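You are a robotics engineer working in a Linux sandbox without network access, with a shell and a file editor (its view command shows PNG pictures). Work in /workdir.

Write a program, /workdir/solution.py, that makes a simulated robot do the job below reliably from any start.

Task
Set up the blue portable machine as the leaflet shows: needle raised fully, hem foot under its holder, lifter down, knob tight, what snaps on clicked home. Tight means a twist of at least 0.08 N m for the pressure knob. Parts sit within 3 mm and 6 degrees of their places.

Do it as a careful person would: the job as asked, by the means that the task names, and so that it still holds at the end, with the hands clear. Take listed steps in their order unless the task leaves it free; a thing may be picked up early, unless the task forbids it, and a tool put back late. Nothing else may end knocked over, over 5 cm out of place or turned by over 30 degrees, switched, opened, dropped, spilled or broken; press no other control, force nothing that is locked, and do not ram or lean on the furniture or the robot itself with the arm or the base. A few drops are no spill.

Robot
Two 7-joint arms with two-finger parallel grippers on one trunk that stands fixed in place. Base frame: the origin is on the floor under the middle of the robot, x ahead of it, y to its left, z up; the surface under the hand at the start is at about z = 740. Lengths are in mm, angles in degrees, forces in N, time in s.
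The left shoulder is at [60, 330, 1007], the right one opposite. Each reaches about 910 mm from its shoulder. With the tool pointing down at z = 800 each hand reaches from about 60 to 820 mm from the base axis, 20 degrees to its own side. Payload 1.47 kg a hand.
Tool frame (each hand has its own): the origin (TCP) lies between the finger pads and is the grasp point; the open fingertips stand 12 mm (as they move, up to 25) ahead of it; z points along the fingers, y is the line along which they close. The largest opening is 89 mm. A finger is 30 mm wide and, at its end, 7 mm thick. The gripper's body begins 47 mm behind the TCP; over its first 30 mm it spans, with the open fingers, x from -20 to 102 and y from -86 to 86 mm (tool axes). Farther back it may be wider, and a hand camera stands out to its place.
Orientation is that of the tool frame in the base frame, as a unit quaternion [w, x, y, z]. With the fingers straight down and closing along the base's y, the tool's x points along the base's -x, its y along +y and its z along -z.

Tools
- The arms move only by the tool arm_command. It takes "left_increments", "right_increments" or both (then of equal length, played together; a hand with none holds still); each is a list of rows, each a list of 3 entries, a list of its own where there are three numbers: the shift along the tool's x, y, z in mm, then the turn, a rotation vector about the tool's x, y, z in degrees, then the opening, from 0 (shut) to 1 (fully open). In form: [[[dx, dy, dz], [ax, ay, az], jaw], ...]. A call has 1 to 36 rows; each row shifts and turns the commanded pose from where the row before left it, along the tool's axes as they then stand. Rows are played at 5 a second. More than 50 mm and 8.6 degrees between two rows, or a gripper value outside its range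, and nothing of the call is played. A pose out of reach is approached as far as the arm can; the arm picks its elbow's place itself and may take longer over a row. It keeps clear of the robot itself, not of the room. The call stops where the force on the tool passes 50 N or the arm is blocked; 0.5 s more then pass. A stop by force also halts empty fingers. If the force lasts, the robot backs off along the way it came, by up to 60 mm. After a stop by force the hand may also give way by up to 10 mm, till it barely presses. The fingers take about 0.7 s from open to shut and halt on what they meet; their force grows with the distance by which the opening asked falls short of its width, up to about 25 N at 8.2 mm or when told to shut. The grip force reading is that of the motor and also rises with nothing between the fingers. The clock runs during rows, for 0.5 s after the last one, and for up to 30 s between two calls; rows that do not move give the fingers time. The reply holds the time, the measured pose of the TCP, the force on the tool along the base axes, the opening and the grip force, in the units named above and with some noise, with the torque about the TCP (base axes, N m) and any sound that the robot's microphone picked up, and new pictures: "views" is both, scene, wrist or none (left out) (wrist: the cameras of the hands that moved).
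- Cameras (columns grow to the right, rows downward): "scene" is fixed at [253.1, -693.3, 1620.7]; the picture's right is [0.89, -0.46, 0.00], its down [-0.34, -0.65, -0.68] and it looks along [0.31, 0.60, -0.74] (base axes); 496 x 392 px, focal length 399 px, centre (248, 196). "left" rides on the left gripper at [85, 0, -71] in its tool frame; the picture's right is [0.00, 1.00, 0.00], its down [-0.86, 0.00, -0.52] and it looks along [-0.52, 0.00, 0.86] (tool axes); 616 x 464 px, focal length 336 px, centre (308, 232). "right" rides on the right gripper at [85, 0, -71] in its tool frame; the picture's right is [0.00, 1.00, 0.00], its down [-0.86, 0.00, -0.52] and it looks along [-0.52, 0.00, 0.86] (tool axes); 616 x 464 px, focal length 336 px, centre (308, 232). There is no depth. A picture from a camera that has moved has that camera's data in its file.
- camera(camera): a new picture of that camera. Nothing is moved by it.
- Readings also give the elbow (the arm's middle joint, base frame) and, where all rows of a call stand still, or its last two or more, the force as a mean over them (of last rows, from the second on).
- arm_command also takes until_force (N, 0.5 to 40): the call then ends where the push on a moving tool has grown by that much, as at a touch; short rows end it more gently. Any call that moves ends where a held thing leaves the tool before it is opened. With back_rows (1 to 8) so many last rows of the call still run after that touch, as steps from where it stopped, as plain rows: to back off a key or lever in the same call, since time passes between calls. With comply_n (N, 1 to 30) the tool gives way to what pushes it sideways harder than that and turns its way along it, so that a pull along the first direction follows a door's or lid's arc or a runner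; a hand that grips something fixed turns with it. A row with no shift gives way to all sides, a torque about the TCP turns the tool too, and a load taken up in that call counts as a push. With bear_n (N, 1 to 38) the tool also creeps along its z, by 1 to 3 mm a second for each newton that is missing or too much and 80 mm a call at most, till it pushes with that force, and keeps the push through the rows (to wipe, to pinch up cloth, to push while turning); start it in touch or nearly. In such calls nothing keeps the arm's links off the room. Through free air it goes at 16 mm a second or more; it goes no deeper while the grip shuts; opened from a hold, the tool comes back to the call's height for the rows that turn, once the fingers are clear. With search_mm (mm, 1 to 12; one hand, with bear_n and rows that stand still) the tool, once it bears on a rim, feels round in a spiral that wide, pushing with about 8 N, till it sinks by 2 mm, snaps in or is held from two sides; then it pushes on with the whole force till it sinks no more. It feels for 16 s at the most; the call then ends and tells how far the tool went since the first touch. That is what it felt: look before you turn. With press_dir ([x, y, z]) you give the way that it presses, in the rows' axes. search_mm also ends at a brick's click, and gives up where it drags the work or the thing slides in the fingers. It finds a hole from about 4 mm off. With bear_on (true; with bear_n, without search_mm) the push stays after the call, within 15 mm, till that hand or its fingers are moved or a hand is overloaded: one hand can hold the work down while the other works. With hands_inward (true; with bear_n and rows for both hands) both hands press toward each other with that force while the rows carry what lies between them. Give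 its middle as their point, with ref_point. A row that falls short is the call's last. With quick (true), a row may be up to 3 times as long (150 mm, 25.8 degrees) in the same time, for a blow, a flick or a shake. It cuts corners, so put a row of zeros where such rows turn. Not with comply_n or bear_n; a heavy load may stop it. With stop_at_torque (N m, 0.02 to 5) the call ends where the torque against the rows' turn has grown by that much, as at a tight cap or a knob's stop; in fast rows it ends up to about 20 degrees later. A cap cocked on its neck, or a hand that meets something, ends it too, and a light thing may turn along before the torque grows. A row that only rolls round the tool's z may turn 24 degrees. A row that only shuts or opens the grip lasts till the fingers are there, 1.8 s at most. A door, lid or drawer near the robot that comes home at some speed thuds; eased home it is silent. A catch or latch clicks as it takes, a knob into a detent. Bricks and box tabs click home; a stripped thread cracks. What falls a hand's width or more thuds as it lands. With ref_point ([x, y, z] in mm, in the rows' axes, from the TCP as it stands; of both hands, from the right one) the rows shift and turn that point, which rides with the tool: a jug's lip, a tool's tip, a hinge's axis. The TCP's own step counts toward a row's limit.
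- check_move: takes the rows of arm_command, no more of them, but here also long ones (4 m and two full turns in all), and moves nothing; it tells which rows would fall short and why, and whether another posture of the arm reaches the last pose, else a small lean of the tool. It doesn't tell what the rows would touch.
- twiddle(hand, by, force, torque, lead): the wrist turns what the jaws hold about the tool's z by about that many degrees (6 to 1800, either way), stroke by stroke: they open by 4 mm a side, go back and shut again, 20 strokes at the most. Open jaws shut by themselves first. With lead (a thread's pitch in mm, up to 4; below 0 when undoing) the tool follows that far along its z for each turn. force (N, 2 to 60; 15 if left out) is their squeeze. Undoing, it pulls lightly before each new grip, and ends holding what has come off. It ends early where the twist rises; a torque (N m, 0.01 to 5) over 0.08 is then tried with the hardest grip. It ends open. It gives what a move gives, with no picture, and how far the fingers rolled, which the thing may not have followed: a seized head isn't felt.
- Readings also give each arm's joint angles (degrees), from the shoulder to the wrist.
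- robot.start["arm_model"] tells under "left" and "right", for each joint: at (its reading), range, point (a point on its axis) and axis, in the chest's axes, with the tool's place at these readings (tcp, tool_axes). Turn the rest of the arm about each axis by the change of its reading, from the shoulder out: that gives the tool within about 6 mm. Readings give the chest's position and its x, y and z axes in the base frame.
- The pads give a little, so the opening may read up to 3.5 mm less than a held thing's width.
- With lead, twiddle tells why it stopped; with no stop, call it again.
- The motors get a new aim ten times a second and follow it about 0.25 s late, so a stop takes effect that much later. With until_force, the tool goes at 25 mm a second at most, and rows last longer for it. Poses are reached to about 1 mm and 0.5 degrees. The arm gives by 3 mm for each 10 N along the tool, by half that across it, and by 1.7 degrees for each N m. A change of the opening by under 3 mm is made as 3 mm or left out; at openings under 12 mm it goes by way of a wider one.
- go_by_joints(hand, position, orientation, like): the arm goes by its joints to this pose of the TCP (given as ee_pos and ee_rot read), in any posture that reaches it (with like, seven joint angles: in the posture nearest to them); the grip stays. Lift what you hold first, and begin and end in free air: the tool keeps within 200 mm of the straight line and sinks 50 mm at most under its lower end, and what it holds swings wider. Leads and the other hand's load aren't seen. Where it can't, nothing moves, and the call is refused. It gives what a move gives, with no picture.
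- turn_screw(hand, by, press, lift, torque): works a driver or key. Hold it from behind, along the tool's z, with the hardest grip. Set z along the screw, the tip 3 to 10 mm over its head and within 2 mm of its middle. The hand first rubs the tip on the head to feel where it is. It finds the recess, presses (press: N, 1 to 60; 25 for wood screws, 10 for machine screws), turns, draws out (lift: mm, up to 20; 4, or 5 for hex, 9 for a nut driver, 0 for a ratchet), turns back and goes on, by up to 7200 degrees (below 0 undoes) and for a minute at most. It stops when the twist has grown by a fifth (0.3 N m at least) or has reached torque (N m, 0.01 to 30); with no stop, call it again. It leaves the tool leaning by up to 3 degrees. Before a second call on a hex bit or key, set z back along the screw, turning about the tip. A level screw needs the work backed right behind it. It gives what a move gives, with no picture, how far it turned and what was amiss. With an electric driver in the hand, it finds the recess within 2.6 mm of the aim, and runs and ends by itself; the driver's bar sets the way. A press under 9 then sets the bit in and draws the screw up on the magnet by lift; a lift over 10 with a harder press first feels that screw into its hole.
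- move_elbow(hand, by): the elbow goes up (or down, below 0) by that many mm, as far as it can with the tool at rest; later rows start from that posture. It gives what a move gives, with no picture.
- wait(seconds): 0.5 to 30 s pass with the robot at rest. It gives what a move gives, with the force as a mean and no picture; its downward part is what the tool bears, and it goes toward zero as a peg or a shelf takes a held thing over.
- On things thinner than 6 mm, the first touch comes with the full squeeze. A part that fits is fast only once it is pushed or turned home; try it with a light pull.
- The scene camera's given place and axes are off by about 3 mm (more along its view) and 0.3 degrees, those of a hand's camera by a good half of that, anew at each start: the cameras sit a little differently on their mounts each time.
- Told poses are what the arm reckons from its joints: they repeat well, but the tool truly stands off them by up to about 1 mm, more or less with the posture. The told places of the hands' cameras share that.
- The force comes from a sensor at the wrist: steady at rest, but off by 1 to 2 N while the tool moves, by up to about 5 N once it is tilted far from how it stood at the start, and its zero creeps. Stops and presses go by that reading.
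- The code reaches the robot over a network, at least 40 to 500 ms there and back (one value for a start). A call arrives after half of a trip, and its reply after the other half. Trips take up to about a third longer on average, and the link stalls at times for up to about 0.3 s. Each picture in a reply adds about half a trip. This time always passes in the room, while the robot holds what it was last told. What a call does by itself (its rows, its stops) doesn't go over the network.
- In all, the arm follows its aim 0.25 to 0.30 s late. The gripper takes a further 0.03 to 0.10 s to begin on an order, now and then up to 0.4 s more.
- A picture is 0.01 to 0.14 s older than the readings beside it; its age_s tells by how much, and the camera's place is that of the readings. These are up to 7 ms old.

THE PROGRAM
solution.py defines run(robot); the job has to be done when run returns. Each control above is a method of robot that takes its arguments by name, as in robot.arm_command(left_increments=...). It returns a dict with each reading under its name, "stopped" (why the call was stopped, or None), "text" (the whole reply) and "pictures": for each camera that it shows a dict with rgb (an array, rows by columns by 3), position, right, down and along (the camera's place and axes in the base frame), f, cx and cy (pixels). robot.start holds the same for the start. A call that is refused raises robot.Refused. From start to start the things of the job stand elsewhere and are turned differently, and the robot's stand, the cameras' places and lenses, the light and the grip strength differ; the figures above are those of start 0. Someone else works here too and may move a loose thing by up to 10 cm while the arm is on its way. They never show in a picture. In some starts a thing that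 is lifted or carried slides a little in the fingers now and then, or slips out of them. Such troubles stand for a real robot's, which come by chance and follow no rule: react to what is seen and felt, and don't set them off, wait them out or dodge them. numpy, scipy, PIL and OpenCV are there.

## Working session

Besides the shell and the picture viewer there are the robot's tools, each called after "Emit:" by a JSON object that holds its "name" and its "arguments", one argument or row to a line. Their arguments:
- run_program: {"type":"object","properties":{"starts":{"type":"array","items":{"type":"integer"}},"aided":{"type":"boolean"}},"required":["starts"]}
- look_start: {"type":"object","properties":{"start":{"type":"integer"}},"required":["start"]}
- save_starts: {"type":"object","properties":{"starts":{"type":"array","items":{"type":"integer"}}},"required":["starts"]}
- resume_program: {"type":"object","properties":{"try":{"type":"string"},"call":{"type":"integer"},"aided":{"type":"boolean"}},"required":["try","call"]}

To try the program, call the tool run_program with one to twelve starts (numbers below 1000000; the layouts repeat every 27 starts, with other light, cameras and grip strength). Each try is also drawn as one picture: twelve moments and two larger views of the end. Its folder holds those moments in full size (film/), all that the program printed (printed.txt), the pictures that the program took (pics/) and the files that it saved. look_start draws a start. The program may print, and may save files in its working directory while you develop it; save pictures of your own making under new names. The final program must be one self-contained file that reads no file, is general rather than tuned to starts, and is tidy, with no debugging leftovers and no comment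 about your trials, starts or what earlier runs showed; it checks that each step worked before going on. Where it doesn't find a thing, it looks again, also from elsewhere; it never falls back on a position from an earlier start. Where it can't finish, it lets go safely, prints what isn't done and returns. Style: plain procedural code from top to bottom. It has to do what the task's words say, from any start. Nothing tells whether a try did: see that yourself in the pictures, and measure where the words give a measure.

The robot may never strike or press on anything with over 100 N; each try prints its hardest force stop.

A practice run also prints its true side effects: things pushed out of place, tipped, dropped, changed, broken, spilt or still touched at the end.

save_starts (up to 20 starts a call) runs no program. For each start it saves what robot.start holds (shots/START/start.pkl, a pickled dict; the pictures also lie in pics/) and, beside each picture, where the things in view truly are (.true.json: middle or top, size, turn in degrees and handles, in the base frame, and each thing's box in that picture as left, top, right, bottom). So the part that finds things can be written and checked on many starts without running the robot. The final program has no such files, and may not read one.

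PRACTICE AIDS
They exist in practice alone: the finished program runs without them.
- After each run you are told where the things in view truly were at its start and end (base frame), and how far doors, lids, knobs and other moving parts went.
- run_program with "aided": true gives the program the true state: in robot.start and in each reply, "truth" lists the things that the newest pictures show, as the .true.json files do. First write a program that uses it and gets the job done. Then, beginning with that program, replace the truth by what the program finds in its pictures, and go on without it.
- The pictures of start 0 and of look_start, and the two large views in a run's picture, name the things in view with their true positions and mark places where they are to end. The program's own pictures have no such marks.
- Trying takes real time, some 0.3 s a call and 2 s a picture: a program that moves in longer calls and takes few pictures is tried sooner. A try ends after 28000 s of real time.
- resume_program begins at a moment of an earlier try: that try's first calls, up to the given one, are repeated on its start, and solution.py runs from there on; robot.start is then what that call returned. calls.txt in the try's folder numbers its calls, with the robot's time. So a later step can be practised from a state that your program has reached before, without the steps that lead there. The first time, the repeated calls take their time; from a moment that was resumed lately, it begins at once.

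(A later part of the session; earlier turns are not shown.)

View /workdir/tmp/sheet111_a.png

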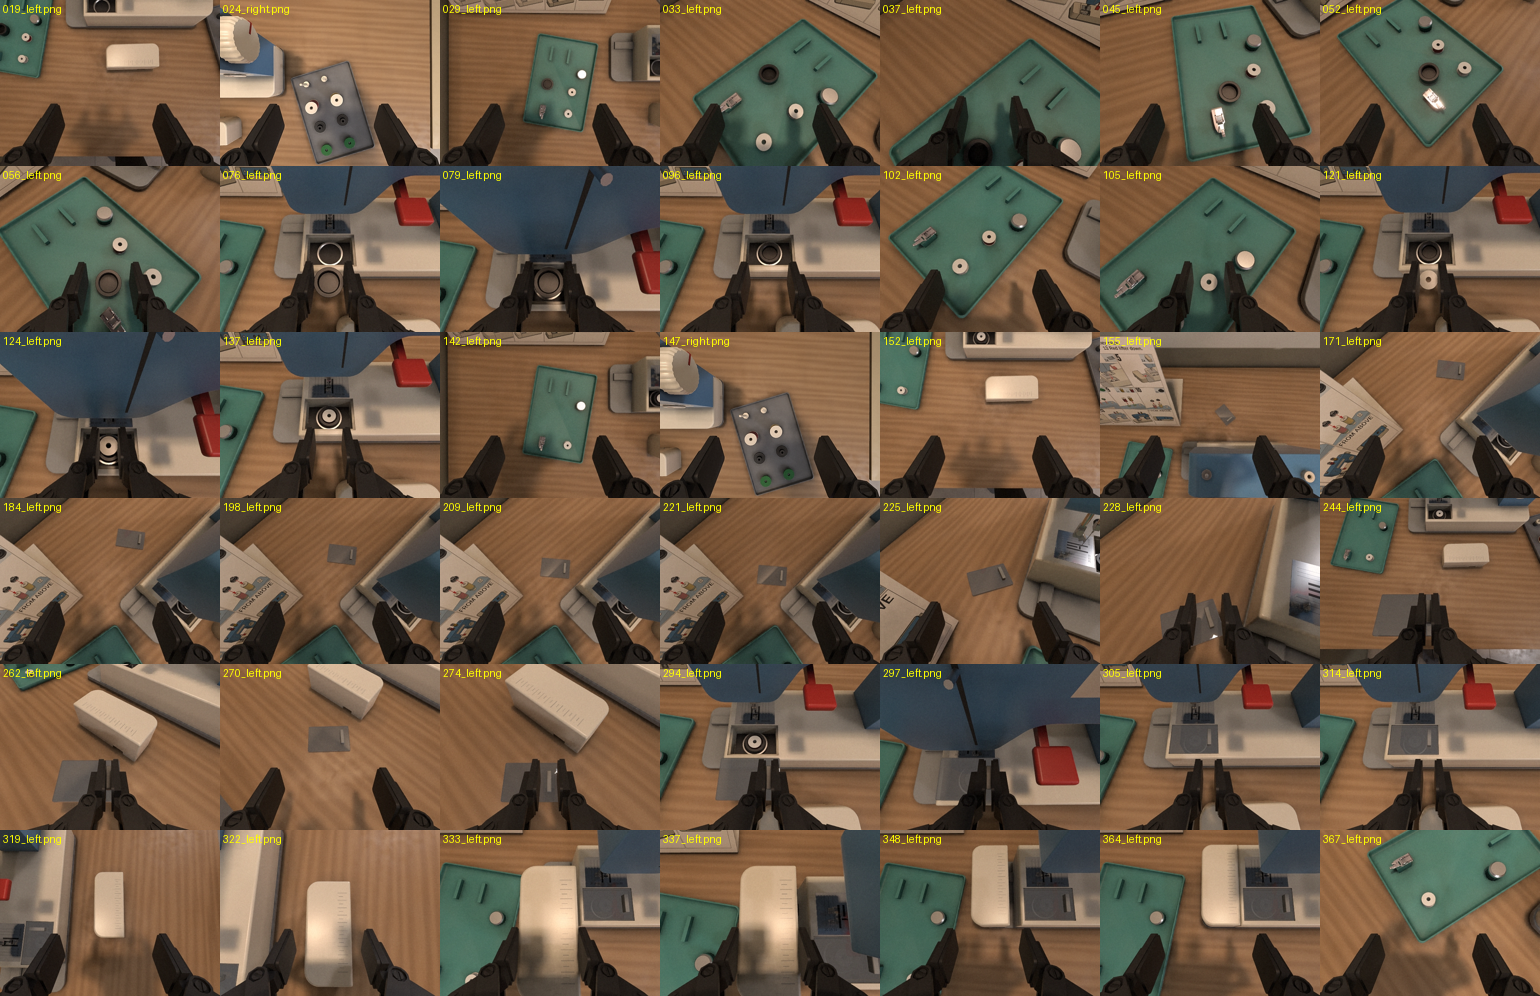

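View /workdir/tmp/sheet111_b.png

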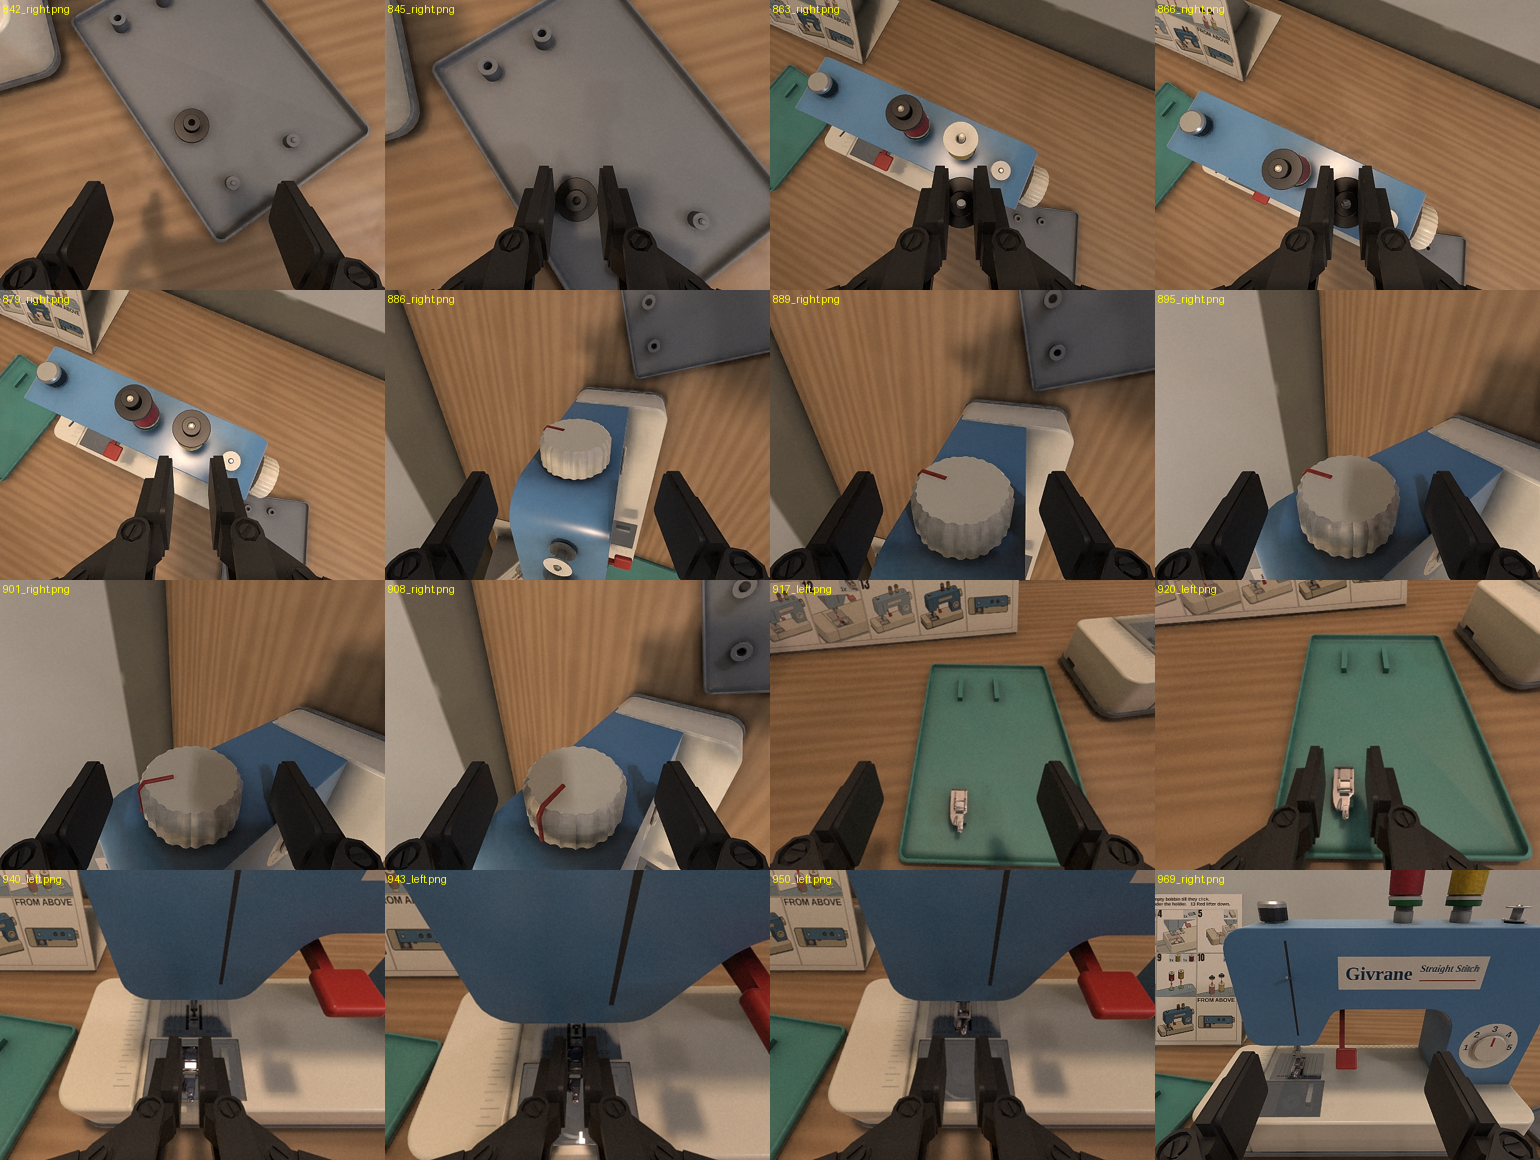

